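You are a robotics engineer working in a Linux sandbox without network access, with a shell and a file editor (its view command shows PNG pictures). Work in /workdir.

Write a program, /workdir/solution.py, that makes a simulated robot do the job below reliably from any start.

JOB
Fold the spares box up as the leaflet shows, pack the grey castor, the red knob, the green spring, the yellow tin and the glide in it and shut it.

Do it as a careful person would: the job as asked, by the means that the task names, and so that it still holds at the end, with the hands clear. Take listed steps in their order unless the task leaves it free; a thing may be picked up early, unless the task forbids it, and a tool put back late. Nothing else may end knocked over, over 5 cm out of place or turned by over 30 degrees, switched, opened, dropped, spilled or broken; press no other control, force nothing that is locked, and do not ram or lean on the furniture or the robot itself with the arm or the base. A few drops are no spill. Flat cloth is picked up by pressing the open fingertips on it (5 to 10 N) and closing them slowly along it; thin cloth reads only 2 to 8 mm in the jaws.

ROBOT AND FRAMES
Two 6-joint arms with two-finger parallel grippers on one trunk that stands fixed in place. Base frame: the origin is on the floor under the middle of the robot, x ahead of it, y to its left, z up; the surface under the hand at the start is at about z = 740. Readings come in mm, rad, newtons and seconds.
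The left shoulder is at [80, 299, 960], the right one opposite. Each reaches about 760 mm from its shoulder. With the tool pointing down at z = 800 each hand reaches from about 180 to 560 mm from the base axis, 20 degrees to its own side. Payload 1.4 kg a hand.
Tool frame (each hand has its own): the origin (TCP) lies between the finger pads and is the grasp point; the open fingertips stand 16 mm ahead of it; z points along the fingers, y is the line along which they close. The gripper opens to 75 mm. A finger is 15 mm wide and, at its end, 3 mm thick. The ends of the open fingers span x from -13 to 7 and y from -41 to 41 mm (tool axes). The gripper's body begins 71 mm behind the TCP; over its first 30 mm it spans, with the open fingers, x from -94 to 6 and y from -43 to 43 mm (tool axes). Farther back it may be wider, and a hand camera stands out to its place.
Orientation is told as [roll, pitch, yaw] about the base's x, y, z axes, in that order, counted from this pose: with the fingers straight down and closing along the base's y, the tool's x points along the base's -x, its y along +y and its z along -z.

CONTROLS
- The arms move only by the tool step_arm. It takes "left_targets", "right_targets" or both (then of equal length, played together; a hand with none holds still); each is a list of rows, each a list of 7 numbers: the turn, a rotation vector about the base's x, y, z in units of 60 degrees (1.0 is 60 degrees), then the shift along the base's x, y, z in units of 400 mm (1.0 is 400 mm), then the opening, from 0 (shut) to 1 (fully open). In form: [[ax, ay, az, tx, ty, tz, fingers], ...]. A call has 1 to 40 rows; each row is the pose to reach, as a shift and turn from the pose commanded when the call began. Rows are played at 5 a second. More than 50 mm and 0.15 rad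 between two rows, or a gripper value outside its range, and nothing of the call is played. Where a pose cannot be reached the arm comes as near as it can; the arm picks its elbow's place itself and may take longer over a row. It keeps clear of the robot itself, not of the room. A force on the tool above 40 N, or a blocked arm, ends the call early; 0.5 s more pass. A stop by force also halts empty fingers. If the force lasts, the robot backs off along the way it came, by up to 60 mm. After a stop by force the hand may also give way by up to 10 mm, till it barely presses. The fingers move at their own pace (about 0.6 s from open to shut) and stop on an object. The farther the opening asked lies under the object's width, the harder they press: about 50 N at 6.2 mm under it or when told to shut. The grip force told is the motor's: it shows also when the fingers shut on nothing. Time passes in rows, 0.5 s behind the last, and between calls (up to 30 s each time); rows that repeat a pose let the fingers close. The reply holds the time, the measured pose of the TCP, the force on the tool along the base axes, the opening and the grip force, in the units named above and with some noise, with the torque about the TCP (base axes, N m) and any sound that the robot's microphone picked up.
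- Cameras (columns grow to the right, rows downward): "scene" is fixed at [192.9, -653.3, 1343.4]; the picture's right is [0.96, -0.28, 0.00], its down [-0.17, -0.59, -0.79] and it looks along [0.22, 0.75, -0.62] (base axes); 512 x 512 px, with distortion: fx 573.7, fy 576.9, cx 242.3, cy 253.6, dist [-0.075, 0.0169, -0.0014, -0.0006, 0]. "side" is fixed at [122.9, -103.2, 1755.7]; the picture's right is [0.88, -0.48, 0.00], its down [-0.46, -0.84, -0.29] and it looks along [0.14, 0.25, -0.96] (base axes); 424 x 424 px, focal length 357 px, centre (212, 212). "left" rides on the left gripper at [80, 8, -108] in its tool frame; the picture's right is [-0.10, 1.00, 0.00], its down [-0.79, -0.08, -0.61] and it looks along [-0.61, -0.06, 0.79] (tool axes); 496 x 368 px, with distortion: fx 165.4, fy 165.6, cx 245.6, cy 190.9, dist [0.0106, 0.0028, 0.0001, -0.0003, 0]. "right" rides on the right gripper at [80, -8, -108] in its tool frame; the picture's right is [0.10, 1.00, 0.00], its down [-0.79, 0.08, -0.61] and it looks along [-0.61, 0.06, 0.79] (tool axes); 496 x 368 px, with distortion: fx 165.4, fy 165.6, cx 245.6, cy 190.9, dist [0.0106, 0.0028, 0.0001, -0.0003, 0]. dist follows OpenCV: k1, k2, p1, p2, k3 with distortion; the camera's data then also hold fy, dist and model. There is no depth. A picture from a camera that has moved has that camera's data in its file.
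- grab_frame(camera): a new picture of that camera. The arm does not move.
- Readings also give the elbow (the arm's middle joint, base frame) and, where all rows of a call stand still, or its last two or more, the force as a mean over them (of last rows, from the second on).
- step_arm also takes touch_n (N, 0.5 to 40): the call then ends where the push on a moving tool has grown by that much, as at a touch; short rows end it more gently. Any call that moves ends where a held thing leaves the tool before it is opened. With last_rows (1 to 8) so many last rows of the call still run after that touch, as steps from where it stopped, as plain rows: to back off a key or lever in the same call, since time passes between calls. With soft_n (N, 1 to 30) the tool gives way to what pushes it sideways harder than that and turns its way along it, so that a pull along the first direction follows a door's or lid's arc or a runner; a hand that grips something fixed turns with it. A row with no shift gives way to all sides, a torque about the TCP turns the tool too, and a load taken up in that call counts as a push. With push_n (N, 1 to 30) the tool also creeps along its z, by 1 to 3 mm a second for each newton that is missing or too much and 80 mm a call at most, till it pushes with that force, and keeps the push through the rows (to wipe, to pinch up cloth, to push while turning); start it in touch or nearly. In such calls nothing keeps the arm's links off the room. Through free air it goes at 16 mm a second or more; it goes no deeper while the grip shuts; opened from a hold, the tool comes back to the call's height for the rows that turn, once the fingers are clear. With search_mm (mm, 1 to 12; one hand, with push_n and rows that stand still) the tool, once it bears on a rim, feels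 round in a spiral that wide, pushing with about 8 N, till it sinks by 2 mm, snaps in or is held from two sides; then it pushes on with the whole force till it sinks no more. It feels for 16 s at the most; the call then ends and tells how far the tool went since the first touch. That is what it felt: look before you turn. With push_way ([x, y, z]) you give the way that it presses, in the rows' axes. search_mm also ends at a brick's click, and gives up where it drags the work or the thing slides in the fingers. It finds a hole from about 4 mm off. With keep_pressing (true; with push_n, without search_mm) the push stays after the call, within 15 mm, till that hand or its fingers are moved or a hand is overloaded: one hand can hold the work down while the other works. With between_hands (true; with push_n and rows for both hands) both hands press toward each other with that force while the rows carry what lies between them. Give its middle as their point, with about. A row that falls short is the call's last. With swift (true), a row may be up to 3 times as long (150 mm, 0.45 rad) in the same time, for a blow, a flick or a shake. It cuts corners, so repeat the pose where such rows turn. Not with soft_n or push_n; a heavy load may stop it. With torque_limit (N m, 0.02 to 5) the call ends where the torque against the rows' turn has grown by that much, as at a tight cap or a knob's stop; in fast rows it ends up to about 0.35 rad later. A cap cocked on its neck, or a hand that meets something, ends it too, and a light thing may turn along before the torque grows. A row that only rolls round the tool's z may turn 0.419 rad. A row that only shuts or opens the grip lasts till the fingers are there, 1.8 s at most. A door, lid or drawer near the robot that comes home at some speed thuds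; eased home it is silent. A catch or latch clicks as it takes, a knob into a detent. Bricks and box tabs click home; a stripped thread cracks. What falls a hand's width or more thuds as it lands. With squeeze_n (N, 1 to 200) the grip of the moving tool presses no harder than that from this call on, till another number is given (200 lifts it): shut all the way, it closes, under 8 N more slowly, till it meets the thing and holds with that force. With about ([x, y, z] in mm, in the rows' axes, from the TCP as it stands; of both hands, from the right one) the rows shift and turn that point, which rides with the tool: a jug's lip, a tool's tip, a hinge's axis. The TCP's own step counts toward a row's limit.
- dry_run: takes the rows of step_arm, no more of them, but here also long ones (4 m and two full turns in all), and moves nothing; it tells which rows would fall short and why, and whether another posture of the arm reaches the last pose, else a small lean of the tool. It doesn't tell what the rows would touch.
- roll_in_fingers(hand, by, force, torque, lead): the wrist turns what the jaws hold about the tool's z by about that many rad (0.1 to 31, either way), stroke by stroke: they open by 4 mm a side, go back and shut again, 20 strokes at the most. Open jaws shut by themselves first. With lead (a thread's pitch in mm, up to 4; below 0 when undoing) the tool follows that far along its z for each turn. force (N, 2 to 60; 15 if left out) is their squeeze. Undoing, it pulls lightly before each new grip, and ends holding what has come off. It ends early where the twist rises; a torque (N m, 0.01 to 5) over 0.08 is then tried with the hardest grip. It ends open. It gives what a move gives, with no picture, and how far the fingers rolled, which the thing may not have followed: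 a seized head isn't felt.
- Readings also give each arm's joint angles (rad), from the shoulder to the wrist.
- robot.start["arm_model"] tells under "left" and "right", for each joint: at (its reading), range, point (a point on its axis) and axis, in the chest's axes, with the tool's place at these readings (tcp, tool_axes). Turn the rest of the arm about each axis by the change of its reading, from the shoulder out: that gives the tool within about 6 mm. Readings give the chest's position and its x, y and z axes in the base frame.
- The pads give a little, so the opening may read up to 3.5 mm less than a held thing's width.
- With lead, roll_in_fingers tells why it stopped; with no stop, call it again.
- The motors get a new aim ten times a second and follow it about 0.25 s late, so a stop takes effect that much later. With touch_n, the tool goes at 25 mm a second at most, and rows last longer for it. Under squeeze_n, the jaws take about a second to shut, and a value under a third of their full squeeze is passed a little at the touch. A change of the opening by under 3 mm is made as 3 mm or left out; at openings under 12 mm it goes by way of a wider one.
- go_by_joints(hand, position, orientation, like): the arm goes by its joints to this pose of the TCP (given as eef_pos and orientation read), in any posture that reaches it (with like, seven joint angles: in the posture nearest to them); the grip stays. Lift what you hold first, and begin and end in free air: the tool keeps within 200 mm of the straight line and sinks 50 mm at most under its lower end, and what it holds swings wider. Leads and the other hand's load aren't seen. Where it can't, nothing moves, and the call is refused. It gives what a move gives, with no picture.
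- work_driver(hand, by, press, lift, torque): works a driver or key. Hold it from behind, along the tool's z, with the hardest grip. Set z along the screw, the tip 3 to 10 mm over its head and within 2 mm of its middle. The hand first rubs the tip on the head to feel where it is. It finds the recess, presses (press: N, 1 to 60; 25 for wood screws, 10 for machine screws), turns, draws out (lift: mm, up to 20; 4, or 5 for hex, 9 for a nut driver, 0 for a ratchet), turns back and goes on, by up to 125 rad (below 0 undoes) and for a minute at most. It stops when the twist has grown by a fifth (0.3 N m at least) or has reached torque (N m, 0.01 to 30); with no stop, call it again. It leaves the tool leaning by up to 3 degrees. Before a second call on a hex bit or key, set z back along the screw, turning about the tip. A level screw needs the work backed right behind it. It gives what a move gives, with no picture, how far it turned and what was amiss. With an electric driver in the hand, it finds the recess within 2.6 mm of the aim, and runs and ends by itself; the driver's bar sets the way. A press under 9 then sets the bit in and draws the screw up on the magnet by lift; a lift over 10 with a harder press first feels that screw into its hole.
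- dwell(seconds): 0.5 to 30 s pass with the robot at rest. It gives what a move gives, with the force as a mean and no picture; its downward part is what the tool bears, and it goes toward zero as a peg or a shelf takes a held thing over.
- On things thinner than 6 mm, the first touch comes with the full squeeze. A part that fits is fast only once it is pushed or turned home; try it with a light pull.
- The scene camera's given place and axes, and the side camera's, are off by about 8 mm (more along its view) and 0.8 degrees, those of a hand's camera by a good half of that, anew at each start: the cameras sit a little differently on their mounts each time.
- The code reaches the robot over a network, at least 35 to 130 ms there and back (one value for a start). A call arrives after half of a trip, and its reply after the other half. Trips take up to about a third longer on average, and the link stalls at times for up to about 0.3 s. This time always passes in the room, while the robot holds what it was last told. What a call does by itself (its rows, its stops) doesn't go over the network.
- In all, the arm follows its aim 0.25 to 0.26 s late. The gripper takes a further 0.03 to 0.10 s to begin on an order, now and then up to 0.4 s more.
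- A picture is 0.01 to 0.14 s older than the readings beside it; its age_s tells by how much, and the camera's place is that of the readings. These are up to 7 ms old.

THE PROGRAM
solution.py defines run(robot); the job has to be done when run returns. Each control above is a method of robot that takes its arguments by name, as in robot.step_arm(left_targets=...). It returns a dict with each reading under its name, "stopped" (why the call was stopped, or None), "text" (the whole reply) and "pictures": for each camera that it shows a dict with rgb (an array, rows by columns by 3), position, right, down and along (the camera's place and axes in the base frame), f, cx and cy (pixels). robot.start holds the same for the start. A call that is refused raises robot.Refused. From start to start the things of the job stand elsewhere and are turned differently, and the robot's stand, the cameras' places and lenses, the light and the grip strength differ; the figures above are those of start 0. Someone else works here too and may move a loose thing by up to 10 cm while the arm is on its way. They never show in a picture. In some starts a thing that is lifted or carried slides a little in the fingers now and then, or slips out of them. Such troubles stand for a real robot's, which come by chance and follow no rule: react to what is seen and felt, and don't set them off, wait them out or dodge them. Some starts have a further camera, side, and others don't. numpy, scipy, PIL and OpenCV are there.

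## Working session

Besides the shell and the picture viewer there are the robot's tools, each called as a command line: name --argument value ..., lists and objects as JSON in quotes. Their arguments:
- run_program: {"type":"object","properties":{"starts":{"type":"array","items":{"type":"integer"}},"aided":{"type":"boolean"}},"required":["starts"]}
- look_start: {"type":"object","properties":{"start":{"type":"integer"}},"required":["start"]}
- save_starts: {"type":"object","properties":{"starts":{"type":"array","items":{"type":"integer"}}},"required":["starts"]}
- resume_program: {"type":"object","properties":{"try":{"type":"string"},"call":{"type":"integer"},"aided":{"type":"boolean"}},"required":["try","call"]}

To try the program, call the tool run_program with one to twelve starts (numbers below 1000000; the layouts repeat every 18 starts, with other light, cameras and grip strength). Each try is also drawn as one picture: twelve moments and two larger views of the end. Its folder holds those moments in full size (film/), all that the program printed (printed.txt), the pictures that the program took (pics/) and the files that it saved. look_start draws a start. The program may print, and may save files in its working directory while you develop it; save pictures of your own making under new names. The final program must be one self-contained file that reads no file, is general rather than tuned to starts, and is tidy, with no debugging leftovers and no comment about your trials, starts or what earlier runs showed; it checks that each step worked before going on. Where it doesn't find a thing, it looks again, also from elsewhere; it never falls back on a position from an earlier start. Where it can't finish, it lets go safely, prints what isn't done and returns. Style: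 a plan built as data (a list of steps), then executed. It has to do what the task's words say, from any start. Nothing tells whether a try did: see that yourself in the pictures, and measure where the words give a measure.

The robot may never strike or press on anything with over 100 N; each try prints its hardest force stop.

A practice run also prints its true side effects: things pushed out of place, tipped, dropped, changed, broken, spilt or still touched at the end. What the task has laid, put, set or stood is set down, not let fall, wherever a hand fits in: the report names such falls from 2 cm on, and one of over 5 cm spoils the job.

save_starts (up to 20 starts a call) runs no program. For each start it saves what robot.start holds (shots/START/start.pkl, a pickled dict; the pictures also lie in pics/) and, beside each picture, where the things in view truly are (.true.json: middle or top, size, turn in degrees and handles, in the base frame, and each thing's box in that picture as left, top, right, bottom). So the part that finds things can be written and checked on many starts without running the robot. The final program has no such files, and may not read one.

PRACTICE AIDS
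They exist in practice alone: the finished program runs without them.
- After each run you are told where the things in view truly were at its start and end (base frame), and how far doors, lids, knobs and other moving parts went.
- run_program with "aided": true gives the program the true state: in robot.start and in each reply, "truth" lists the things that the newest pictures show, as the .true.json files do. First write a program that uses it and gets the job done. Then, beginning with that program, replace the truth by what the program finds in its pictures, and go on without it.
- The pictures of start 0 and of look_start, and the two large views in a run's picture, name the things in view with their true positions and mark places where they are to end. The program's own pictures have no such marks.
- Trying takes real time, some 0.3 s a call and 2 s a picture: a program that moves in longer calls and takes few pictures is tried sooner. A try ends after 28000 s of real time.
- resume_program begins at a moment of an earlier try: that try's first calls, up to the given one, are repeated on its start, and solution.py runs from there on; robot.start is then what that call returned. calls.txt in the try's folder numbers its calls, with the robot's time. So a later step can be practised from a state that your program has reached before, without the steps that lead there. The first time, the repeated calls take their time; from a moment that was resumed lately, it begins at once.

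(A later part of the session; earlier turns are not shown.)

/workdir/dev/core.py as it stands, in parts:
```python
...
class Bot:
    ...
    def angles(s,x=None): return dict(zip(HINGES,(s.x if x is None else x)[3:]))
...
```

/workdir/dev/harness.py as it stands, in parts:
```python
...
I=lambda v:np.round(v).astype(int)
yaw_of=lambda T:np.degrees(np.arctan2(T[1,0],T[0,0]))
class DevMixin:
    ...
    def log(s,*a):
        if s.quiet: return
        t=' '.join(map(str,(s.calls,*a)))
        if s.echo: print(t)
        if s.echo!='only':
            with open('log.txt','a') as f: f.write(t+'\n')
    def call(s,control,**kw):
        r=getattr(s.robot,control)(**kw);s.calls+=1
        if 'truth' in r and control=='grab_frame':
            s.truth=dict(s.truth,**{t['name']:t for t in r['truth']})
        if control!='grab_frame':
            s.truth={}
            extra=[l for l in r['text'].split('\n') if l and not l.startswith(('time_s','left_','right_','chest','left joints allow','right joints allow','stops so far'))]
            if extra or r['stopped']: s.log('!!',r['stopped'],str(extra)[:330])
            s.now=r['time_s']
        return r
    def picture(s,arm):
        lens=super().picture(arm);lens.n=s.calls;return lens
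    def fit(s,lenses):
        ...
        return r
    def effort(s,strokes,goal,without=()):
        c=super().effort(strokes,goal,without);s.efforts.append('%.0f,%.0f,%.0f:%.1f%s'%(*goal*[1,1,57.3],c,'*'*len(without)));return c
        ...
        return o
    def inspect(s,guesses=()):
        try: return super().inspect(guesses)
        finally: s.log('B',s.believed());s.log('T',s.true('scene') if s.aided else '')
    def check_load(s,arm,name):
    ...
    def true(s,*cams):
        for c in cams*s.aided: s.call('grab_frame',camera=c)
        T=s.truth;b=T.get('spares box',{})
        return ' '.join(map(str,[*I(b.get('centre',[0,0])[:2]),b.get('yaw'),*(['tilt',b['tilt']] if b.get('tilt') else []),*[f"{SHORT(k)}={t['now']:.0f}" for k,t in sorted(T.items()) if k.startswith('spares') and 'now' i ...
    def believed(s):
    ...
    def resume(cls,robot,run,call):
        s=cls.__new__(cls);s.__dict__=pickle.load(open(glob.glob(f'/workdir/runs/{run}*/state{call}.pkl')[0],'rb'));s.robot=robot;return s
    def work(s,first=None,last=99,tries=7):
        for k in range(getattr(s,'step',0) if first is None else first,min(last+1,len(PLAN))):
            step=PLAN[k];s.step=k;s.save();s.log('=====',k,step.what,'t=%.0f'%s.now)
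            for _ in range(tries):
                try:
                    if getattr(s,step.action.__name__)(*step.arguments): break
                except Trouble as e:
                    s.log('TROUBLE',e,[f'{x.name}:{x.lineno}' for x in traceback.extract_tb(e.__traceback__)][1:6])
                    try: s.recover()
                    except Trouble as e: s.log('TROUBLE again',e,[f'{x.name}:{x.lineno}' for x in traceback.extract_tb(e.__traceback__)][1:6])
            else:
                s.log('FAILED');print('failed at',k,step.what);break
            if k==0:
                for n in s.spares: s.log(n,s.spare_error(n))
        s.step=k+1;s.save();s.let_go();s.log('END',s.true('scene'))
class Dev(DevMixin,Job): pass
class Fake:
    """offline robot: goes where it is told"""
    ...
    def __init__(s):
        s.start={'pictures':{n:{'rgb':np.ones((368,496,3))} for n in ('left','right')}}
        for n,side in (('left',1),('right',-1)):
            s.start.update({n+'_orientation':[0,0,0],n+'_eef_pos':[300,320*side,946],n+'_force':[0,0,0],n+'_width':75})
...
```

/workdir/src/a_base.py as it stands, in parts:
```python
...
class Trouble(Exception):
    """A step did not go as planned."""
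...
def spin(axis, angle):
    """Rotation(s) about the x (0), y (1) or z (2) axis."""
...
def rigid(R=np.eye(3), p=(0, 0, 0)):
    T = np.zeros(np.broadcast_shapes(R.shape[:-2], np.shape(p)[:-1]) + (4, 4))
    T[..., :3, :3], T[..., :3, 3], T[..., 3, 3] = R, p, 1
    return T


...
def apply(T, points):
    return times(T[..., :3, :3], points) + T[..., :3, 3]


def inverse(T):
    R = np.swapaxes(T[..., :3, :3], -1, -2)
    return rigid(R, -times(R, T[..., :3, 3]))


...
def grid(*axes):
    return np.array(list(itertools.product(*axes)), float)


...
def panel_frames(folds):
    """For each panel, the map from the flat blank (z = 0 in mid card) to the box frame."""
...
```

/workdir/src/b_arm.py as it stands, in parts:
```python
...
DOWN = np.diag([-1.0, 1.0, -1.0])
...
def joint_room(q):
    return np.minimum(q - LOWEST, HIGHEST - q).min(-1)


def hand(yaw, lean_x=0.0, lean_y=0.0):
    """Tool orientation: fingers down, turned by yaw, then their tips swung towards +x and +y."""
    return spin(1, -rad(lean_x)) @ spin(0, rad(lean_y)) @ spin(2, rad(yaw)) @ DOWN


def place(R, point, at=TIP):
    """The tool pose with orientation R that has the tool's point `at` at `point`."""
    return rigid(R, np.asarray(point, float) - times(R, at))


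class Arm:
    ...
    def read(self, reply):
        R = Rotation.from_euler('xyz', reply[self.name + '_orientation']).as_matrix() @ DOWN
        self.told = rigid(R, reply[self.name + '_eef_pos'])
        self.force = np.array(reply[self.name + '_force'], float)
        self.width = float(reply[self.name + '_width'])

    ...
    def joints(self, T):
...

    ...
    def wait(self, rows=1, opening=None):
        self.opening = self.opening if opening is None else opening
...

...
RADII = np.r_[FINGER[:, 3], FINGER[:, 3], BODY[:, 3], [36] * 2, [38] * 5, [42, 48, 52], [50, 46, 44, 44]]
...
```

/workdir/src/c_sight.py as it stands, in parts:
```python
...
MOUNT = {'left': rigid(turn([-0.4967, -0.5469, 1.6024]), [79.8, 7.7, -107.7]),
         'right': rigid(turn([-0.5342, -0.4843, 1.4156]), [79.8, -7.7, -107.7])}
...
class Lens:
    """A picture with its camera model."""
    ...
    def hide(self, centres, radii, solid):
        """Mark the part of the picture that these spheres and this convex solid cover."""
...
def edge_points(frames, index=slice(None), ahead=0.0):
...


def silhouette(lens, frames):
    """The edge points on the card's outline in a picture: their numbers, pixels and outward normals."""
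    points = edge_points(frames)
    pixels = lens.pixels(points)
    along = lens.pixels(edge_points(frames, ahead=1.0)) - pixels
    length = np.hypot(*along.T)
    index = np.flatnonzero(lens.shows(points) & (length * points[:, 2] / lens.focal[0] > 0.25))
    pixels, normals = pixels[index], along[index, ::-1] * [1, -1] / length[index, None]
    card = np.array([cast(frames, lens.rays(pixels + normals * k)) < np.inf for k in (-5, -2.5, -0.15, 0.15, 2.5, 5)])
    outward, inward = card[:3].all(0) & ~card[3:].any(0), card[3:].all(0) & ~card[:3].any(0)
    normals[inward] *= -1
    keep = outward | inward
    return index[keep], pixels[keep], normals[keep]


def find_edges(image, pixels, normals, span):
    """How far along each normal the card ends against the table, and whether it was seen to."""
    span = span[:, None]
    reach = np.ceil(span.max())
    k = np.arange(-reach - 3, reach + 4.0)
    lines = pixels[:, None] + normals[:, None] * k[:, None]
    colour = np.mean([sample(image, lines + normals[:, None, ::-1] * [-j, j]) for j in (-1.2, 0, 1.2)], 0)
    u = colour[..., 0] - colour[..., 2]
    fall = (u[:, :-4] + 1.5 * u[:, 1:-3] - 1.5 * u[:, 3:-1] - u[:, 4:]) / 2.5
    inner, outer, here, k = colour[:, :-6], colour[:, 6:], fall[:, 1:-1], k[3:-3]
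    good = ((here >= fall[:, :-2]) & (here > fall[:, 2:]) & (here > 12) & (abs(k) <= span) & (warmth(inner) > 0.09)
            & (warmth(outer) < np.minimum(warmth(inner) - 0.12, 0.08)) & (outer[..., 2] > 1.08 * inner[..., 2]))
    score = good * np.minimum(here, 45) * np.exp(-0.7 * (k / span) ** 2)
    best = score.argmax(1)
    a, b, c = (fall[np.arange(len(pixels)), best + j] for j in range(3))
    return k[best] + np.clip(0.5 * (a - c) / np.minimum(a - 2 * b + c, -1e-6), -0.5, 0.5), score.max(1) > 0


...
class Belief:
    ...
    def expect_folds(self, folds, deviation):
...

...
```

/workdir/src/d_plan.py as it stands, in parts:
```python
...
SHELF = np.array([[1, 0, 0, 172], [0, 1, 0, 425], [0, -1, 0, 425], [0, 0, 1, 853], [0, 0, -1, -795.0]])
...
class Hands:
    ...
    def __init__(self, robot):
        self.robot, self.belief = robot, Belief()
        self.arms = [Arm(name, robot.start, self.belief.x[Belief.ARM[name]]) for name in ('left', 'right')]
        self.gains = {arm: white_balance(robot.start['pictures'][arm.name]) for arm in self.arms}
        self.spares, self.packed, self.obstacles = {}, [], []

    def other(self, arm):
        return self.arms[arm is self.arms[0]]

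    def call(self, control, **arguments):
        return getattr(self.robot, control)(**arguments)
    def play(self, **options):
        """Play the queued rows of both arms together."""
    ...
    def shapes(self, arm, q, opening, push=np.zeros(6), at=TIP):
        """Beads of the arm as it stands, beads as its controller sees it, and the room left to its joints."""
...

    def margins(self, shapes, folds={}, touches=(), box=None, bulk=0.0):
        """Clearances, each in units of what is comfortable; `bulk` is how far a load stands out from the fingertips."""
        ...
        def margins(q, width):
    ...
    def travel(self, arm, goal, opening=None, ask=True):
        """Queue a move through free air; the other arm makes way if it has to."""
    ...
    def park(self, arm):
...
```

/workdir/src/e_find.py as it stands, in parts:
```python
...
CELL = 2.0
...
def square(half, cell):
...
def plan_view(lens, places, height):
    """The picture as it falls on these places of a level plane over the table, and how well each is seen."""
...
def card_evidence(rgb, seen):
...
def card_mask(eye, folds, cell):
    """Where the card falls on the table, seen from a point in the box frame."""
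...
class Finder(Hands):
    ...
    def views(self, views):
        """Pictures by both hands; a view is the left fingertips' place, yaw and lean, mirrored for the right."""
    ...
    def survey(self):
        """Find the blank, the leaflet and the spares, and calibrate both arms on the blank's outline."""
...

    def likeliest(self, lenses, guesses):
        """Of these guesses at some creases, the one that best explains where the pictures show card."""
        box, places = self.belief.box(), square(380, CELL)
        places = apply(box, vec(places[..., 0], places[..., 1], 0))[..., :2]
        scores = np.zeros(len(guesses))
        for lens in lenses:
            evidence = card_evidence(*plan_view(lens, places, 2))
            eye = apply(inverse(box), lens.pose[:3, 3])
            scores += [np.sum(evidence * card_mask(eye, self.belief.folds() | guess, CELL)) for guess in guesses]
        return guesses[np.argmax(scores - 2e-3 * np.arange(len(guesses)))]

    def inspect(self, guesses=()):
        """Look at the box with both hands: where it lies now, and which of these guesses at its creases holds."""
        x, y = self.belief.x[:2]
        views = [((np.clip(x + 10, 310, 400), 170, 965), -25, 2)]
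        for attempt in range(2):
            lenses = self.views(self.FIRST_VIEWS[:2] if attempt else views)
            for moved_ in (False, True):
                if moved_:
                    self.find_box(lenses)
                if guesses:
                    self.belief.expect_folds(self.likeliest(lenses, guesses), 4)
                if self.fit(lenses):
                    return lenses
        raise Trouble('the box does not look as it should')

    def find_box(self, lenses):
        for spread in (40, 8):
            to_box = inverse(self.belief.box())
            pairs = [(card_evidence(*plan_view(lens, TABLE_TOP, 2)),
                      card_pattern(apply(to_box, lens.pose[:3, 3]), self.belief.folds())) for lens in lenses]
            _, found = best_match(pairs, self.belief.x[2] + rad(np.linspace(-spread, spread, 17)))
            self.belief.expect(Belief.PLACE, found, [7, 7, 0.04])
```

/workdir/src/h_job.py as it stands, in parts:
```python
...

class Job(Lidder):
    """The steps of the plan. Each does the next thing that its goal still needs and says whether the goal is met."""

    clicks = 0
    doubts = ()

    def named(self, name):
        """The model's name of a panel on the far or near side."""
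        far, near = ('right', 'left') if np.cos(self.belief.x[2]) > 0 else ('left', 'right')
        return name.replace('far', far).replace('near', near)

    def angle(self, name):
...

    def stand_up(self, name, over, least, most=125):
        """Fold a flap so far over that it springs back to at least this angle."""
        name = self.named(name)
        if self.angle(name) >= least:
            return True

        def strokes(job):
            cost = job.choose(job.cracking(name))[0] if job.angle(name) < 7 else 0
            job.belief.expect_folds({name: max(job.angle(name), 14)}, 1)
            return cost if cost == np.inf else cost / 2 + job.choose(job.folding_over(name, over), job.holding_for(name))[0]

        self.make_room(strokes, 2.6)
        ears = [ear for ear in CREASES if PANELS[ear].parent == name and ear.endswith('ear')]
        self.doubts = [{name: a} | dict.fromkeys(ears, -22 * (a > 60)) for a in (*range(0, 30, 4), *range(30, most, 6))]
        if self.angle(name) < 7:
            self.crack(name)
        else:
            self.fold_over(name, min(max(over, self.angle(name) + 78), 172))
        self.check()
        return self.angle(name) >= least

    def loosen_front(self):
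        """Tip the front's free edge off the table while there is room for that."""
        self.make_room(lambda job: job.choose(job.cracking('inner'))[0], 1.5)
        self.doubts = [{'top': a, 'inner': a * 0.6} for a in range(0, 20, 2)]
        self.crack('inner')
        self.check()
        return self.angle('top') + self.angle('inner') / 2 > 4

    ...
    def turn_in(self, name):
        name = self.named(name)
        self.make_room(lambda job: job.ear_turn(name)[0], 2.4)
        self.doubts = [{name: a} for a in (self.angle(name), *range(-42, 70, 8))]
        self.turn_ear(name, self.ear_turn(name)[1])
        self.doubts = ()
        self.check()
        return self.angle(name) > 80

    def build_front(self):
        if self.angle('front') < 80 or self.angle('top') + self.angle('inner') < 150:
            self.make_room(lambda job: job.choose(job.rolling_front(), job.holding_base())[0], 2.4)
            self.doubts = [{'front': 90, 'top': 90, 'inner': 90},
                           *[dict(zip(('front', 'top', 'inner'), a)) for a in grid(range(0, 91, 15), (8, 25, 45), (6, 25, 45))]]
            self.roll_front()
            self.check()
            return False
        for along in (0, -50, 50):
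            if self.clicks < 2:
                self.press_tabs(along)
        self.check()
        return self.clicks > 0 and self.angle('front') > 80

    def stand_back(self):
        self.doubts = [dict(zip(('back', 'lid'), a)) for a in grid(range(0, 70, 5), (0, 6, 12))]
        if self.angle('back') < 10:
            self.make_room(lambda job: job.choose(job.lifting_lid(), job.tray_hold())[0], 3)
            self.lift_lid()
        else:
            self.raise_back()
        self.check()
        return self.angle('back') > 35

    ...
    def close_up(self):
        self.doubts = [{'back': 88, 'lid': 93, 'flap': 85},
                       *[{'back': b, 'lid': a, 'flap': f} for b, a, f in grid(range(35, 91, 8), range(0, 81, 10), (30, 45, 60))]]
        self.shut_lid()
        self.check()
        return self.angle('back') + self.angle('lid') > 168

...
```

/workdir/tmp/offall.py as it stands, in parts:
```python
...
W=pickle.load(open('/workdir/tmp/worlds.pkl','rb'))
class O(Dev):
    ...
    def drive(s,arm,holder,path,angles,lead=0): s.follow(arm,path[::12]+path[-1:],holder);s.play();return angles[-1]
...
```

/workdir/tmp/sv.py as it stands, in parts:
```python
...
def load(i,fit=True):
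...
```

```bash
cd /workdir; cat > solution.py <<'E'
import sys; sys.path.insert(0,'/workdir/dev')
from harness import *
@brief
def run(robot): Dev(robot).work(last=3,tries=4)
E
```

```text
(no output)
```

run_program --starts '[4,0,8]' --aided true

```text
start 4: the program ran to its end; ended at 325 s after 132 calls; force stops 0; side effects: none; picture: runs/059_start4/film.png
truly, at the start (base frame, mm): spares box middle [380.0, -38.0, 741.0], turned 2.0 degrees; grey castor middle [300.0, -300.0, 760.0], turned -85.0 degrees; spares box inside top [380.0, -37.0, 743.0], turned 2.0 degrees; red knob middle [263.0, -222.0, 756.0], turned -17.0 degrees; green spring middle [606.0, -134.0, 753.0], turned 162.0 degrees; yellow tin middle [490.0, 369.0, 751.0], turned 37.0 degrees; glide middle [667.0, 225.0, 760.0], turned 63.0 degrees; spares box wall top middle [386.0, -171.0, 741.0], turned to -0.0 degrees (shut 90.0, open 0.0); spares box front wall middle [384.0, -142.0, 741.0], turned to -0.0 degrees (shut 90.0, open 0.0); spares box inner wall middle [387.0, -201.0, 741.0], turned to -0.0 degrees (shut 90.0, open 0.0); spares box left front ear middle [262.0, -146.0, 741.0], turned to -0.0 degrees (shut 90.0, open 0.0); grey castor wheels middle [277.0, -302.0, 760.0], turned to -0.0 degrees (shut 0.0, open 360.0); spares box right front ear middle [507.0, -136.0, 741.0], turned to -0.0 degrees (shut 90.0, open 0.0); spares box left side middle [257.0, -43.0, 741.0], turned to 0.0 degrees (shut 90.0, open 0.0); spares box left lid wing middle [260.0, 162.0, 741.0], turned to 0.0 degrees (shut 90.0, open 0.0); spares box lid middle [373.0, 163.0, 741.0], turned to 0.0 degrees (shut 90.0, open 0.0)
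truly, at the end (base frame, mm): spares box middle [380.0, -38.0, 741.0], turned 2.0 degrees; grey castor middle [300.0, -300.0, 760.0], turned -85.0 degrees; spares box inside top [380.0, -36.0, 743.0], turned 2.0 degrees; red knob middle [263.0, -222.0, 756.0], turned -17.0 degrees; green spring middle [606.0, -134.0, 753.0], turned 162.0 degrees; yellow tin middle [490.0, 369.0, 751.0], turned 37.0 degrees; glide middle [667.0, 225.0, 760.0], turned 63.0 degrees; grey castor wheels middle [277.0, -302.0, 760.0], turned to -0.0 degrees (shut 0.0, open 360.0); spares box lid flap middle [369.0, 257.0, 741.0], turned to 0.0 degrees (shut 90.0, open 0.0); spares box inner wall middle [386.0, -200.0, 742.0], turned to -0.0 degrees (shut 90.0, open 0.0); spares box left lid wing middle [260.0, 162.0, 742.0], turned to -0.0 degrees (shut 90.0, open 0.0); spares box wall top middle [385.0, -171.0, 742.0], turned to -0.0 degrees (shut 90.0, open 0.0); spares box lid middle [373.0, 163.0, 742.0], turned to -0.0 degrees (shut 90.0, open 0.0); spares box left front ear middle [261.0, -145.0, 742.0], turned to 0.0 degrees (shut 90.0, open 0.0); spares box front wall middle [384.0, -141.0, 742.0], turned to 0.0 degrees (shut 90.0, open 0.0); spares box right lid wing middle [485.0, 171.0, 742.0], turned to 0.0 degrees (shut 90.0, open 0.0)
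truly, parts that move: spares box wall top turns from 90 (shut) to 0 (open) degrees: -0 at the start, -0 to -0 on the way, -0 at the end; spares box front wall turns from 90 (shut) to 0 (open) degrees: -0 at the start, -0 to 0.1 on the way, 0 at the end; spares box inner wall turns from 90 (shut) to 0 (open) degrees: -0 at the start, -0 to -0 on the way, -0 at the end; spares box left front ear turns from 90 (shut) to 0 (open) degrees: -0 at the start, -0 to -0 on the way, 0 at the end; grey castor wheels turns from 0 (shut) to 360 (open) degrees: -0 at the start, -0 to -0 on the way, -0 at the end; spares box right front ear turns from 90 (shut) to 0 (open) degrees: -0 at the start, -7.8 to -0 on the way, -1.3 at the end; spares box left side turns from 90 (shut) to 0 (open) degrees: 0 at the start, 0 to 0.1 on the way, 0.1 at the end; spares box left lid wing turns from 90 (shut) to 0 (open) degrees: 0 at the start, 0 to 0 on the way, -0 at the end
failed at 1 fold the far side wall up

start 0: the program ran to its end; ended at 288 s after 117 calls; force stops 1, the hardest at 40 N; side effects: none; picture: runs/059_start0/film.png
truly, at the start (base frame, mm): spares box middle [341.0, 47.0, 741.0], turned -12.0 degrees; grey castor middle [250.0, -250.0, 760.0], turned -85.0 degrees; spares box inside top [341.0, 48.0, 743.0], turned -12.0 degrees; red knob middle [332.0, -204.0, 756.0], turned -166.0 degrees; green spring middle [482.0, -152.0, 753.0], turned -127.0 degrees; yellow tin middle [367.0, 466.0, 751.0], turned -59.0 degrees; glide middle [216.0, 402.0, 760.0], turned -35.0 degrees; spares box lid middle [382.0, 244.0, 741.0], turned to 0.0 degrees (shut 90.0, open 0.0); spares box lid flap middle [402.0, 335.0, 741.0], turned to 0.0 degrees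 (shut 90.0, open 0.0); spares box inner wall middle [308.0, -113.0, 741.0], turned to -0.0 degrees (shut 90.0, open 0.0); spares box left lid wing middle [273.0, 270.0, 741.0], turned to 0.0 degrees (shut 90.0, open 0.0); spares box wall top middle [314.0, -84.0, 741.0], turned to -0.0 degrees (shut 90.0, open 0.0); spares box front wall middle [320.0, -55.0, 741.0], turned to -0.0 degrees (shut 90.0, open 0.0); spares box right lid wing middle [493.0, 224.0, 741.0], turned to 0.0 degrees (shut 90.0, open 0.0); spares box back wall middle [362.0, 148.0, 741.0], turned to -0.0 degrees (shut 90.0, open 0.0); grey castor wheels middle [227.0, -252.0, 760.0], turned to -0.0 degrees (shut 0.0, open 360.0)
truly, at the end (base frame, mm): spares box middle [339.0, 46.0, 741.0], turned -12.0 degrees; grey castor middle [250.0, -250.0, 760.0], turned -85.0 degrees; spares box inside top [340.0, 48.0, 743.0], turned -12.0 degrees; red knob middle [332.0, -204.0, 756.0], turned -166.0 degrees; green spring middle [482.0, -152.0, 753.0], turned -127.0 degrees; yellow tin middle [367.0, 466.0, 751.0], turned -59.0 degrees; glide middle [216.0, 402.0, 760.0], turned -35.0 degrees; spares box lid flap middle [401.0, 334.0, 741.0], turned to 0.0 degrees (shut 90.0, open 0.0); grey castor wheels middle [227.0, -252.0, 760.0], turned to -0.0 degrees (shut 0.0, open 360.0); spares box left lid wing middle [272.0, 269.0, 742.0], turned to -0.0 degrees (shut 90.0, open 0.0); spares box lid middle [381.0, 243.0, 742.0], turned to -0.0 degrees (shut 90.0, open 0.0); spares box left back ear middle [241.0, 172.0, 742.0], turned to 0.1 degrees (shut 90.0, open 0.0); spares box back wall middle [361.0, 147.0, 741.0], turned to 0.0 degrees (shut 90.0, open 0.0); spares box right lid wing middle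 [492.0, 223.0, 742.0], turned to 0.0 degrees (shut 90.0, open 0.0); spares box inner wall middle [305.0, -113.0, 742.0], turned to -0.0 degrees (shut 90.0, open 0.0); spares box wall top middle [312.0, -84.0, 742.0], turned to -0.0 degrees (shut 90.0, open 0.0)
truly, parts that move: spares box lid turns from 90 (shut) to 0 (open) degrees: 0 at the start, -0.1 to 0 on the way, -0 at the end; spares box lid flap turns from 90 (shut) to 0 (open) degrees: 0 at the start, 0 to 0 on the way, 0 at the end; spares box inner wall turns from 90 (shut) to 0 (open) degrees: -0 at the start, -0 to -0 on the way, -0 at the end; spares box left lid wing turns from 90 (shut) to 0 (open) degrees: 0 at the start, 0 to 0 on the way, -0 at the end; spares box wall top turns from 90 (shut) to 0 (open) degrees: -0 at the start, -0 to -0 on the way, -0 at the end; spares box front wall turns from 90 (shut) to 0 (open) degrees: -0 at the start, -0 to 0.2 on the way, 0.2 at the end; spares box right lid wing turns from 90 (shut) to 0 (open) degrees: 0 at the start, 0 to 0 on the way, 0 at the end; spares box back wall turns from 90 (shut) to 0 (open) degrees: -0 at the start, -0 to 0.1 on the way, 0 at the end
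failed at 1 fold the far side wall up

start 8: the program ran to its end; ended at 278 s after 127 calls; force stops 1, the hardest at 40 N; side effects: none; picture: runs/059_start8/film.png
truly, at the start (base frame, mm): spares box middle [444.0, -48.0, 741.0], turned -14.0 degrees; grey castor middle [350.0, -300.0, 760.0], turned -85.0 degrees; spares box inside top [444.0, -46.0, 743.0], turned -14.0 degrees; red knob middle [467.0, -312.0, 756.0], turned 97.0 degrees; green spring middle [652.0, -277.0, 753.0], turned 110.0 degrees; yellow tin middle [555.0, 421.0, 751.0], turned -125.0 degrees; glide middle [413.0, 340.0, 760.0], turned 15.0 degrees; spares box left back ear middle [350.0, 82.0, 741.0], turned to 0.0 degrees (shut 90.0, open 0.0); spares box left front ear middle [299.0, -117.0, 741.0], turned to 0.0 degrees (shut 90.0, open 0.0); spares box left lid wing middle [386.0, 178.0, 741.0], turned to 0.0 degrees (shut 90.0, open 0.0); spares box left side middle [325.0, -17.0, 741.0], turned to 0.0 degrees (shut 90.0, open 0.0); spares box front wall middle [418.0, -148.0, 741.0], turned to -0.0 degrees (shut 90.0, open 0.0); spares box wall top middle [411.0, -177.0, 741.0], turned to -0.0 degrees (shut 90.0, open 0.0); spares box inner wall middle [404.0, -205.0, 741.0], turned to -0.0 degrees (shut 90.0, open 0.0); spares box back wall middle [469.0, 52.0, 741.0], turned to 0.0 degrees (shut 90.0, open 0.0); grey castor wheels middle [327.0, -302.0, 760.0], turned to -0.0 degrees (shut 0.0, open 360.0)
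truly, at the end (base frame, mm): spares box middle [442.0, -47.0, 741.0], turned -14.0 degrees; grey castor middle [350.0, -300.0, 760.0], turned -85.0 degrees; spares box inside top [442.0, -46.0, 743.0], turned -14.0 degrees; red knob middle [467.0, -312.0, 756.0], turned 97.0 degrees; green spring middle [652.0, -277.0, 753.0], turned 110.0 degrees; yellow tin middle [555.0, 421.0, 751.0], turned -125.0 degrees; glide middle [413.0, 340.0, 760.0], turned 15.0 degrees; grey castor wheels middle [327.0, -302.0, 760.0], turned to -0.0 degrees (shut 0.0, open 360.0); spares box inner wall middle [401.0, -205.0, 742.0], turned to -0.0 degrees (shut 90.0, open 0.0); spares box left lid wing middle [384.0, 179.0, 742.0], turned to -0.0 degrees (shut 90.0, open 0.0); spares box wall top middle [409.0, -176.0, 742.0], turned to -0.0 degrees (shut 90.0, open 0.0); spares box lid flap middle [515.0, 238.0, 742.0], turned to 0.0 degrees (shut 90.0, open 0.0); spares box front wall middle [416.0, -147.0, 742.0], turned to 0.1 degrees (shut 90.0, open 0.0); spares box left front ear middle [297.0, -116.0, 742.0], turned to 0.1 degrees (shut 90.0, open 0.0); spares box right front ear middle [516.0, -172.0, 767.0], turned to -1.3 degrees (shut 90.0, open 0.0); spares box lid middle [492.0, 148.0, 742.0], turned to -0.1 degrees (shut 90.0, open 0.0)
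truly, parts that move: spares box left back ear turns from 90 (shut) to 0 (open) degrees: 0 at the start, 0 to 0.7 on the way, 0.7 at the end; spares box left front ear turns from 90 (shut) to 0 (open) degrees: 0 at the start, 0 to 0.1 on the way, 0.1 at the end; spares box left lid wing turns from 90 (shut) to 0 (open) degrees: 0 at the start, 0 to 0 on the way, -0 at the end; spares box left side turns from 90 (shut) to 0 (open) degrees: 0 at the start, 0 to 0.1 on the way, 0.1 at the end; spares box front wall turns from 90 (shut) to 0 (open) degrees: -0 at the start, -0 to 0.2 on the way, 0.1 at the end; spares box wall top turns from 90 (shut) to 0 (open) degrees: -0 at the start, -0 to -0 on the way, -0 at the end; spares box inner wall turns from 90 (shut) to 0 (open) degrees: -0 at the start, -0 to -0 on the way, -0 at the end; spares box back wall turns from 90 (shut) to 0 (open) degrees: 0 at the start, 0 to 0.2 on the way, 0.1 at the end
failed at 1 fold the far side wall up
```

```bash
cd /workdir/runs; cut -c1-230 059_start4/log.txt; echo; cut -c1-200 059_start8/log.txt | head -60
```

```text
0 ===== 0 find the blank and the spares t=0
12   fit True [3, 4, 7, 8, 11, 12] ['1.00', '0.96', '0.98', '0.98', '0.98', '0.98'] d [13.7 -3.8  2.5]
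24   fit True [15] ['0.98'] d [-0.6  0.2 -0. ]
24   fit True [16] ['0.98'] d [-0.3 -0.4 -0. ]
24   fit True [19] ['0.79'] d [ 0.1 -0.1 -0. ]
24   fit True [20] ['0.92'] d [0.2 0.  0. ]
24   fit True [23] ['0.95'] d [-0.2  0.  -0.1]
24   fit True [24] ['0.92'] d [0.1 0.  0.1]
24 grey castor [ 282 -301]/-10 true [ 277 -302  760]/5 tilt 90
24 red knob [ 268 -221]/0 true [ 263 -222  756]/73 tilt 0
24 green spring [ 611 -132]/70 true [ 606 -134  753]/252 tilt 90
24 yellow tin [494 373]/0 true [490 369 751]/127 tilt 0
24 glide [672 229]/0 true [667 225 760]/153 tilt 0
24 ===== 1 fold the far side wall up t=47
24 room 1 385,-36,2:2.4 3s
24 choose cracking 0.25 right [ 0.  1.  0. 47.] None 0.4s
27   fit True [27] ['0.99'] d [ 0.1 -0.  -0. ]
33   fit True [32, 33] ['0.96', '0.95'] d [-0.8  0.7 -0. ]
33 B 384 -35 2.4 Rside=18
34 T 380 -38 2.0
34 room 1 384,-35,2:2.3 3s
34 choose folding_over 2.27 left [  0.  30.  12. -20.] [  5. -30. -45.  20.  28.] 3.2s
36   fit True [36] ['0.70'] d [ 0.2  0.4 -0. ]
40   fit True [40] ['0.55'] d [ 0.3 -0.3 -0.1]
67   fit True [66, 67] ['0.90', '0.88'] d [-0.6 -0.2 -0. ]
67 B 384 -35 2.3 Rside=60
68 T 380 -38 2.0 Rbe=-1 Rfe=-1
68 room 1 384,-35,2:1.4 3s
68 choose folding_over 1.44 right [  0. -60.   0.  20.] [   5.   30. -135.   20.    0.] 3.1s
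68 route left None 0.6s
71   fit True [71] ['0.62'] d [ 0.5  0.  -0. ]
75   fit False [75] ['0.23'] d [0. 0. 0.]
75 TROUBLE the box is not where it was ['stand_up:43', 'fold_over:138', 'begin:84', 'look:125']
84   fit True [83, 84] ['0.89', '0.89'] d [-0.5 -0.1  0.1]
84 B 384 -35 2.4 Rside=60
85 T 380 -38 2.0 Rbe=-1 Rfe=-1
97   fit True [88, 89, 92, 93, 96, 97] ['0.85', '0.80', '0.65', '0.73', '0.79', '0.81'] d [ 0.5  0.1 -0. ]
97 room 1 385,-35,2:1.4 3s
97 choose folding_over 1.44 right [  0. -60.   0.  20.] [   5.   30. -135.   20.    0.] 2.7s
97 route left None 0.5s
100   fit True [100] ['0.62'] d [ 0.1 -0.   0. ]
104   fit False [104] ['0.44'] d [0. 0. 0.]
104 TROUBLE the box is not where it was ['stand_up:43', 'fold_over:138', 'begin:84', 'look:125']
113   fit True [112, 113] ['0.90', '0.88'] d [-0.2 -0.2  0. ]
113 B 384 -35 2.4 Rside=60
114 T 380 -38 2.0 Rbe=-1 Rfe=-1
126   fit True [117, 118, 121, 122, 125, 126] ['0.85', '0.78', '0.65', '0.72', '0.78', '0.80'] d [0.4 0.1 0. ]
126 FAILED
132 END 380 -38 2.0

0 ===== 0 find the blank and the spares t=0
12   fit True [3, 4, 7, 8, 11, 12] ['1.00', '1.00', '0.99', '0.98', '0.95', '0.93'] d [-4.   7.1  2.1]
24   fit True [15] ['0.95'] d [-1.   0.8  0. ]
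24   fit True [16] ['1.00'] d [-0.2 -0.3 -0. ]
24   fit True [19] ['0.85'] d [ 0.1 -0.2 -0. ]
24   fit True [20] ['0.90'] d [0.1 0.1 0. ]
24   fit True [23] ['0.96'] d [-0.2  0.  -0.1]
24   fit True [24] ['0.96'] d [0.3 0.1 0.1]
24 grey castor [ 322 -300]/-10 true [ 327 -302  760]/5 tilt 90
24 red knob [ 463 -308]/0 true [ 467 -312  756]/187 tilt 0
24 green spring [ 648 -274]/20 true [ 652 -277  753]/200 tilt 90
24 yellow tin [548 425]/0 true [555 421 751]/-35 tilt 0
24 glide [408 343]/0 true [413 340 760]/105 tilt 0
24 ===== 1 fold the far side wall up t=47
24 room 1 439,-44,-14:3.1 1s
24 choose cracking 1.44 right [-61.3  -1.   16.   47. ] None 0.1s
27   fit True [27] ['0.98'] d [ 0.1 -0.1 -0. ]
28 !! stopped in row 8 (right hand): the force on the tool passed its limit at 40 N (the readings are from after the stop); the commanded pose is now the measured one ['stopped in row 8 (right hand): 
28 TROUBLE a move was cut short: stopped in row 8 (right hand): the force on the tool passed its limit at 40 N (the readings are from after the stop); the commanded pose is now the measured one ['stan
36   fit True [35, 36] ['0.99', '1.00'] d [-0.3 -0.  -0. ]
36 B 439 -44 -13.9 
37 T 444 -48 -14.0
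49   fit True [40, 41, 44, 45, 48, 49] ['0.98', '1.00', '0.99', '0.98', '0.95', '0.89'] d [0.4 0.1 0. ]
49 room 1 439,-44,-14:3.2 2s
49 choose cracking 1.44 right [-61.3  -1.   16.   47. ] None 0.1s
52   fit True [52] ['0.98'] d [-0.1 -0.1 -0. ]
58   fit True [57, 58] ['0.99', '0.99'] d [-1.9  0.6 -0.1]
58 B 437 -44 -14.0 Rside=19
59 T 443 -47 -14.0
59 room 1 437,-44,-14:2.4 1s
59 choose folding_over 2.39 right [  0. -30.  12.  20.] [-25.  30.  45.   0. -28.] 1.5s
61   fit True [61] ['0.96'] d [-0.4  0.2  0.1]
65   fit True [65] ['0.58'] d [0.2 0.1 0. ]
92   fit True [91, 92] ['0.91', '0.93'] d [-0.6  0.   0. ]
92 B 437 -44 -13.9 Rbe=-22 Rfe=-22 Rside=80
93 T 442 -47 -14.0 Rfe=-1
93 room 1 437,-44,-14:1.6 1s
93 choose folding_over 1.64 right [  0. -60.   0.  20.] [-25.  30.  45.   0. -28.] 1.2s
95   fit True [95] ['0.81'] d [-0.4  0.   0. ]
99   fit False [99] ['0.37'] d [0. 0. 0.]
99 TROUBLE the box is not where it was ['stand_up:43', 'fold_over:138', 'begin:84', 'look:125']
108   fit True [107, 108] ['0.92', '0.93'] d [-0.1  0.   0. ]
108 B 436 -44 -13.9 Rbe=-22 Rfe=-22 Rside=80
109 T 442 -47 -14.0 Rfe=-1
121   fit True [112, 113, 116, 117, 120, 121] ['0.92', '0.91', '0.90', '0.83', '0.89', '0.71'] d [0.6 0.3 0. ]
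121 FAILED
127 END 442 -47 -14.0 Rfe=-1
```

```bash
cd /workdir; cat > tmp/m.py <<'E'
import sys,glob,cv2,numpy as np
# m.py RUN a,b,c [scale] [cols]
ims=[]
for spec in sys.argv[1].split('+'):
  run,ids=spec.split(':');d=glob.glob(f'/workdir/runs/{run}*')[0]
  for i in ids.split(','):
    f=(glob.glob(f'{d}/v{int(i):03d}.jpg') if i.isdigit() else glob.glob(f'{d}/pics/{i}*.png')+glob.glob(f'{d}/film/{i}*'))[0]
    im=cv2.imread(f);w=int(sys.argv[2]) if len(sys.argv)>2 else 600
    im=cv2.resize(im,(w,int(w*368/496)) if im.shape[0]!=im.shape[1] else (int(w*368/496),)*2,interpolation=cv2.INTER_AREA)
    im=np.pad(im,((0,0),(0,w-im.shape[1]),(0,0)))
    cv2.putText(im,i,(5,18),0,.6,(0,0,255),2);ims.append(im)
c=int(sys.argv[3]) if len(sys.argv)>3 else 2
while len(ims)%c: ims.append(0*ims[0])
cv2.imwrite('/workdir/tmp/m.jpg',np.vstack([np.hstack(ims[i:i+c]) for i in range(0,len(ims),c)]))
E
python3 tmp/m.py 059_start4:40,66,67,75 700; sed -n 38,66p runs/059_start4/calls.txt | cut -c1-150; ls runs/059_start4/pics | head -80 | tr '\n' ' '
```

```text
38 102.2 s step_arm
39 105.9 s step_arm
40 106.0 s grab_frame
41 109.3 s step_arm
42 110.5 s step_arm
43 111.3 s step_arm
44 112.1 s step_arm
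45 113.0 s step_arm
46 113.8 s step_arm
47 114.6 s step_arm
48 115.5 s step_arm
49 118.4 s step_arm
50 119.5 s step_arm
51 120.7 s step_arm
52 121.8 s step_arm
53 122.8 s step_arm
54 124.0 s step_arm
55 125.3 s step_arm
56 126.1 s step_arm
57 126.9 s step_arm
58 127.8 s step_arm
59 128.6 s step_arm
60 129.4 s step_arm
61 130.3 s step_arm
62 133.1 s step_arm
63 135.1 s step_arm
64 138.5 s step_arm
65 142.5 s step_arm
66 142.7 s grab_frame
000_left.json 000_left.png 000_right.json 000_right.png 000_scene.json 000_scene.png 000_side.json 000_side.png 004_left.json 004_left.png 005_right.json 005_right.png 009_left.json 009_left.png 010_right.json 010_right.png 014_left.json 014_left.png 015_right.json 015_right.png 019_left.json 019_left.png 020_right.json 020_right.png 024_left.json 024_left.png 025_right.json 025_right.png 029_left.json 029_left.png 030_right.json 030_right.png 034_right.json 034_right.png 041_left.json 041_left.png 042_right.json 042_right.png 043_scene.json 043_scene.png 046_right.json 046_right.png 051_left.json 051_left.png 082_left.json 082_left.png 083_right.json 083_right.png 084_scene.json 084_scene.png 088_left.json 088_left.png 093_right.json 093_right.png 104_left.json 104_left.png 105_right.json 105_right.png 106_scene.json 106_scene.png 109_left.json 109_left.png 110_right.json 110_right.png 114_left.json 114_left.png 115_right.json 115_right.png 119_left.json 119_left.png 120_right.json 120_right.png 124_left.json 124_left.png 129_right.json 129_right.png 138_left.json 138_left.png 139_right.json 139_right.png 
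```

View /workdir/tmp/m.jpg

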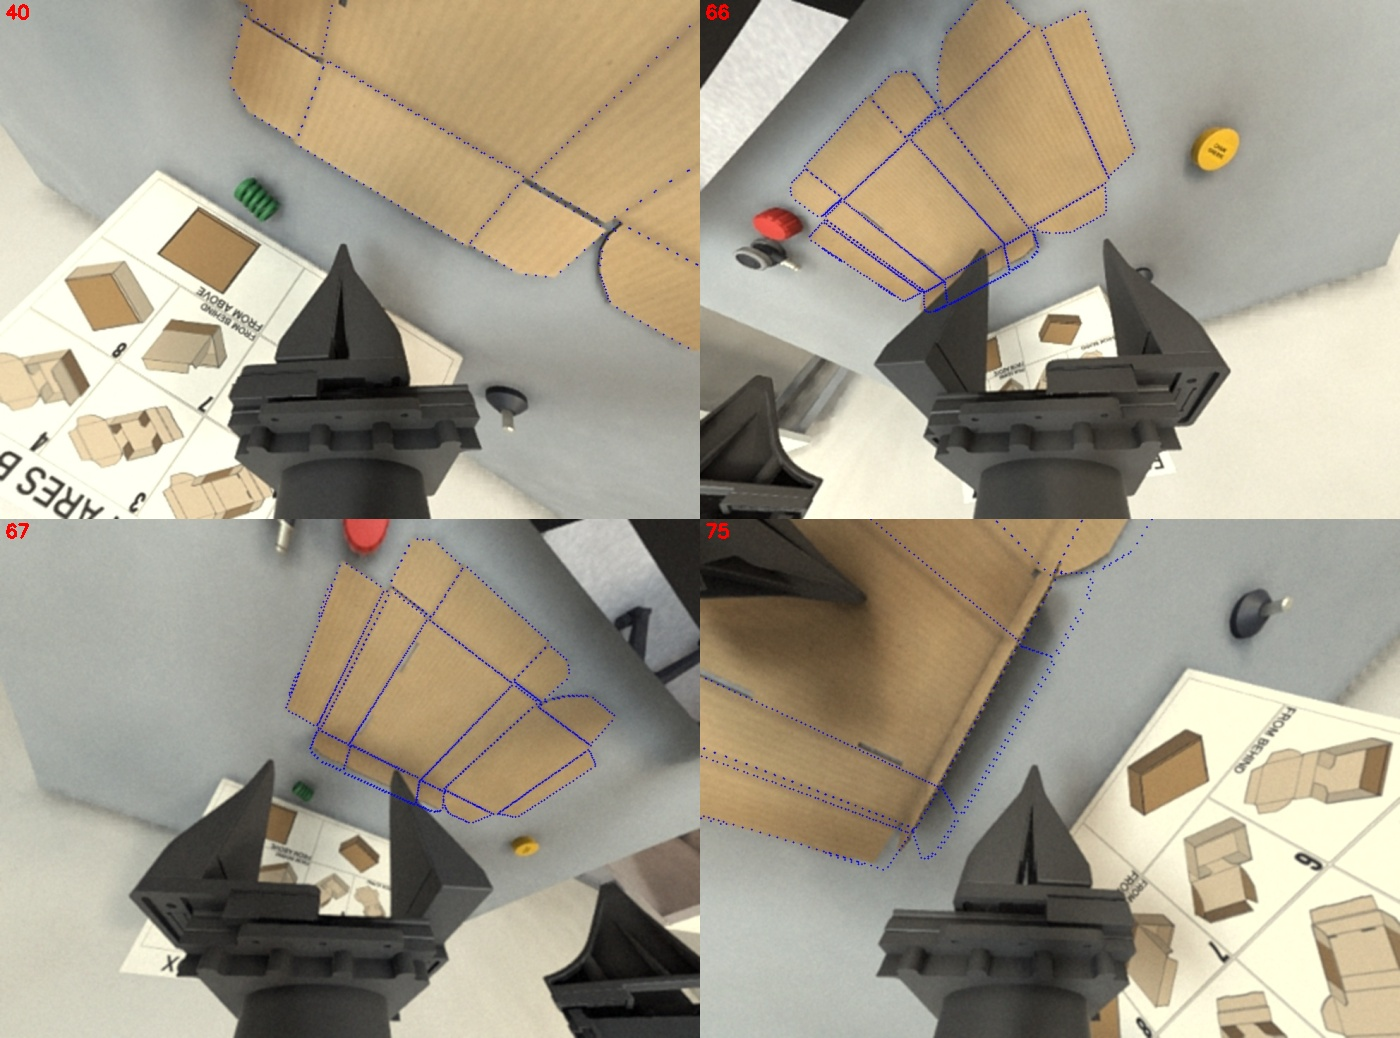

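```bash
cd /workdir; export OMP_NUM_THREADS=1 OPENBLAS_NUM_THREADS=1
grep -h '!!' runs/059_start0/log.txt | cut -c1-100; grep -B3 -m1 '!!' runs/059_start0/log.txt | cut -c1-100; grep -E '^[0-9]+ [BT] ' runs/059_start0/log.txt
python3 - <<'E'
p='src/e_find.py';s=open(p).read()
a=s.index("    def likeliest(");b=s.index("    def find_box(")
s=s[:a]+'''    def likeliest(self, lenses, guesses):
        """Of these guesses at some creases and the present belief, the one that best explains where card is seen."""
        box, places, folds = self.belief.box(), square(380, CELL), self.belief.folds()
        places = apply(box, vec(places[..., 0], places[..., 1], 0))[..., :2]
        guesses = [{name: folds[name] for name in guesses[0]}, *guesses]
        scores = 15.0 * (np.arange(len(guesses)) == 0)
        for lens in lenses:
            evidence = card_evidence(*plan_view(lens, places, 2))
            eye = apply(inverse(box), lens.pose[:3, 3])
            scores += [np.sum(evidence * card_mask(eye, folds | guess, CELL)) for guess in guesses]
        return guesses[scores.argmax()]

    def telling_views(self, arm, creases):
        """Poses of a hand, first those from which the card's outline tells most about these creases."""
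        box, folds = self.belief.box(), self.belief.folds()
        x, y, z, yaw = grid(range(-160, 161, 80), range(-160, 321, 80), (120, 190), range(-135, 181, 45)).T
        poses = box @ place(hand(yaw), vec(x, y, z))
        poses = poses[(joint_room(arm.joints(poses)) > 0.15) & (poses[:, 1, 3] * arm.side > -120)]
        poses = poses[self.margins(self.shapes(arm, arm.joints(poses), 0)).min(1) > 2.5]
        frames, lens, worth = panel_frames(folds), self.sights[arm], []
        points = np.array([edge_points(panel_frames(folds | bent)) for bent in ({}, *[{c: folds[c] + 1} for c in creases])])
        for pose in poses:
            V = inverse(pose @ MOUNT[arm.name]) @ box
            index, pixels, normals = silhouette(lens, {name: V @ T for name, T in frames.items()}, 3)
            motion = np.sum((lens.pixels(apply(V, points[1:, index])) - pixels) * normals, -1)
            worth.append(np.log(len(index) + 1) + np.sum(np.log(abs(motion).sum(1) + 0.5) / np.arange(1, len(creases) + 1)))
        return poses[np.argsort(worth)[::-1]]

    def view_box(self, creases):
        """A picture by each hand, one after the other."""
        lenses = []
        for arm in sorted(self.arms, key=lambda arm: arm.side * arm.plan[1, 3]):
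            self.travel(self.other(arm), self.other(arm).home, ask=bool(lenses)) if lenses else None
        return lenses

    def inspect(self, doubts=()):
        """Look at the box with both hands: where it lies now, and which guess of each list of doubts holds."""
        creases = [name for guesses in doubts for name in guesses[0]]
        for attempt in range(2):
            lenses = self.views(self.FIRST_VIEWS[:2]) if attempt else self.view_box(creases)
            for moved_ in (False, True):
                if moved_:
                    self.find_box(lenses)
                for guesses in doubts * min(len(doubts), 2):
                    self.belief.expect_folds(self.likeliest(lenses, guesses), 4)
                if self.fit(lenses):
                    return lenses
        raise Trouble('the box does not look as it should')

'''+s[b:]
a=s.index("    def view_box(");b=s.index("    def inspect(")
s=s[:a]+'''    def view_box(self, creases):
        """A telling picture by each hand, while the other keeps out of the way."""
        lenses = []
        for arm in sorted(self.arms, key=lambda arm: arm.side * arm.plan[1, 3]):
            self.park(self.other(arm))
            for pose in self.telling_views(arm, creases)[:1]:
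                self.travel(arm, pose, 0).wait(2)
                self.play()
                lenses.append(self.picture(arm))
        return lenses

'''+s[b:]
open(p,'w').write(s)
p='src/c_sight.py';s=open(p).read()
s=s.replace("def silhouette(lens, frames):","def silhouette(lens, frames, every=1):")
s=s.replace("(length * points[:, 2] / lens.focal[0] > 0.25))\n","(length * points[:, 2] / lens.focal[0] > 0.25))[::every]\n")
s=s.replace(" & (outer[..., 2] > 1.08 * inner[..., 2]))",")")
open(p,'w').write(s)
p='src/d_plan.py';s=open(p).read()
s=s.replace('''        self.spares, self.packed, self.obstacles = {}, [], []
''','''        self.spares, self.packed, self.obstacles = {}, [], []
        self.sights = {arm: Lens(robot.start['pictures'][arm.name], 1, arm) for arm in self.arms}
        for arm, lens in self.sights.items():
            lens.pose = arm.plan @ MOUNT[arm.name]
            lens.hide(self.shapes(arm, arm.q, 0)[0], RADII, SHELF)
''')
open(p,'w').write(s)
p='src/h_job.py';s=open(p).read()
s=s.replace("self.doubts = [{name: a} | dict.fromkeys(ears, -22 * (a > 60)) for a in (*range(0, 30, 4), *range(30, most, 6))]",
 "self.doubts = [guesses({name: range(0, 125, 5)}), *[guesses({ear: range(-45, 1, 5)}) for ear in ears]]")
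s=s.replace("def stand_up(self, name, over, least, most=125):","def stand_up(self, name, over, least):")
s=s.replace("self.doubts = [{'top': a, 'inner': a * 0.6} for a in range(0, 20, 2)]","self.doubts = [[{'top': a, 'inner': a * 0.6} for a in range(0, 20, 2)]]")
s=s.replace("self.doubts = [{name: a} for a in (self.angle(name), *range(-42, 70, 8))]","self.doubts = [guesses({name: range(-45, 70, 8)})]")
s=s.replace("""self.doubts = [{'front': 90, 'top': 90, 'inner': 90},
                           *[dict(zip(('front', 'top', 'inner'), a)) for a in grid(range(0, 91, 15), (8, 25, 45), (6, 25, 45))]]""",
"""self.doubts = [guesses({'front': range(0, 91, 15), 'top': (8, 25, 45), 'inner': (6, 25, 45)})]""")
s=s.replace("self.doubts = [dict(zip(('back', 'lid'), a)) for a in grid(range(0, 70, 5), (0, 6, 12))]","self.doubts = [guesses({'back': range(0, 70, 5), 'lid': (0, 6, 12)})]")
s=s.replace("""self.doubts = [{'back': 88, 'lid': 93, 'flap': 85},
                       *[{'back': b, 'lid': a, 'flap': f} for b, a, f in grid(range(35, 91, 8), range(0, 81, 10), (30, 45, 60))]]""",
"""self.doubts = [guesses({'back': range(35, 91, 8), 'lid': range(0, 81, 10), 'flap': (30, 45, 60)})]""")
s=s.replace('''

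class Job(Lidder):''','''

def guesses(angles):
    return [dict(zip(angles, row)) for row in grid(*angles.values())]


class Job(Lidder):''')
open(p,'w').write(s)
p='dev/harness.py';s=open(p).read()
s=s.replace("s.log('!!',r['stopped'],str(extra)[:330])","s.log('!!',str(r['stopped'])[:90],*([str(extra)[:230]] if not r['stopped'] else [(a,I(r[a+'_force']),np.round(r[a+'_joint angles'],2).tolist()) for a in ('left','right') if a in r['stopped']]))")
s=s.replace("s.log('TROUBLE',e,","s.log('TROUBLE',str(e)[:70],")
s=s.replace("    def effort(s","""    def drive(s,*a,**k):
        n=s.calls;r=super().drive(*a,**k);s.log('  drive',round(a[3][0]),'->',round(r),'of',round(a[3][-1]),s.calls-n,'calls');return r
    def telling_views(s,arm,creases):
        t=time.time();r=super().telling_views(arm,creases);T=inverse(s.belief.box())@r[0];s.log('  view',arm.name,len(r),I(T[:3,3]),round(yaw_of(T@rigid(DOWN))),f'{time.time()-t:.1f}s');return r
    def effort(s""",1)
s=s.replace("""        T=s.truth;b=T.get('spares box',{})
""","""        T=dict(s.truth);b=T.get('spares box',{})
        for side in ('left','right'):
            e=T.get(f'spares box {side} front ear',T.get(f'spares box {side} back ear'))
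            if b and e and f'spares box {side} side' not in T:
                p=spin(2,-rad(b['yaw']))@(np.array(e['centre'])-b['centre'])
                if abs(e['now'])<5: T[f'spares box {side} side~']={'now':np.degrees(np.arctan2(p[2],abs(p[0])-96.6))}
""")
s=s.replace("s.true('scene') if s.aided","s.true('scene',*['side']*('side' in s.robot.start['pictures'])) if s.aided")
s=s.replace("s.start={'pictures':{n:{'rgb':np.ones((368,496,3))} for n in ('left','right')}}","s.start={'pictures':pickle.load(open('/workdir/shots/0/start.pkl','rb'))['pictures']}")
open(p,'w').write(s)
E
python3 - <<'E'
import json,glob
for f in sorted(glob.glob('/workdir/shots/4/*.true.json')+glob.glob('/workdir/shots/4/pics/*.true.json')):
    t=json.load(open(f));t=t if isinstance(t,list) else t.get('things',t)
    print(f.split('/')[-1],[(x['name'].replace('spares box','').strip()) for x in t])
print(t[-1])
E
cat > tmp/r5.py <<'E'
import sys; sys.path.insert(0,'/workdir/tmp')
from offall import *
J=O(Fake());J.world=W[4];J.survey()
J.belief.expect_folds({'right side':88},1)
for a in J.arms:J.telling_views(a,['right side','right front ear','right back ear'])
J.belief.expect_folds({'left side':88},1)
for a in J.arms:J.telling_views(a,['left side','left front ear','left back ear'])
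for a in J.arms:J.telling_views(a,[])
E
python3 tmp/r5.py
```

```text
28 !! stopped in row 9 (left hand): the force on the tool passed its limit at 40 N (the readings are
24 room 1 337,45,-12:0.9 5s
24 choose cracking 0.09 left [ 0. -1.  0. 47.] None 1.0s
27   fit True [27] ['0.89'] d [ 0.1  0.1 -0. ]
28 !! stopped in row 9 (left hand): the force on the tool passed its limit at 40 N (the readings are
36 B 337 45 -12.3 
37 T 341 47 -12.0
58 B 335 45 -12.5 Rside=13
59 T 339 47 -12.0
70 B 335 45 -12.5 Rside=17
71 T 339 47 -12.0
98 B 335 45 -12.5 Rside=17
99 T 339 46 -12.0
000_left.true.json ['', 'grey castor', 'inside', 'red knob', 'green spring', 'yellow tin', 'glide', 'wall top', 'front wall', 'inner wall', 'left front ear', 'grey castor wheels', 'right front ear', 'left side', 'left lid wing', 'lid']
000_right.true.json ['', 'grey castor', 'inside', 'red knob', 'green spring', 'yellow tin', 'glide', 'wall top', 'front wall', 'inner wall', 'left front ear', 'grey castor wheels', 'right front ear', 'left side', 'left lid wing', 'lid']
000_scene.true.json ['', 'grey castor', 'inside', 'red knob', 'green spring', 'yellow tin', 'glide', 'wall top', 'front wall', 'inner wall', 'left front ear', 'grey castor wheels', 'right front ear', 'left side', 'left lid wing', 'lid']
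000_side.true.json ['', 'grey castor', 'inside', 'red knob', 'green spring', 'yellow tin', 'glide', 'wall top', 'front wall', 'inner wall', 'left front ear', 'grey castor wheels', 'right front ear', 'left side', 'left lid wing', 'lid']
{'name': 'spares box lid', 'centre': [373.0, 163.0, 741.0], 'moves': 'turns', 'axis': [1.0, 0.04, 0.0], 'pivot': [375.0, 91.0, 741.0], 'now': 0.0, 'shut_open': [90.0, 0.0], 'box': [151, 175, 230, 215]}
0 views 6 6 6
0   view left 174 [-80 240 206] -135 1.0s
0   view right 133 [ -80 -160  206] 135 0.8s
0   view left 174 [  0  80 136] 0 1.1s
0   view right 133 [  0   0 136] 0 0.8s
0   view left 174 [ 80 320 206] -45 1.0s
0   view right 133 [ -80 -160  206] 135 0.7s
```

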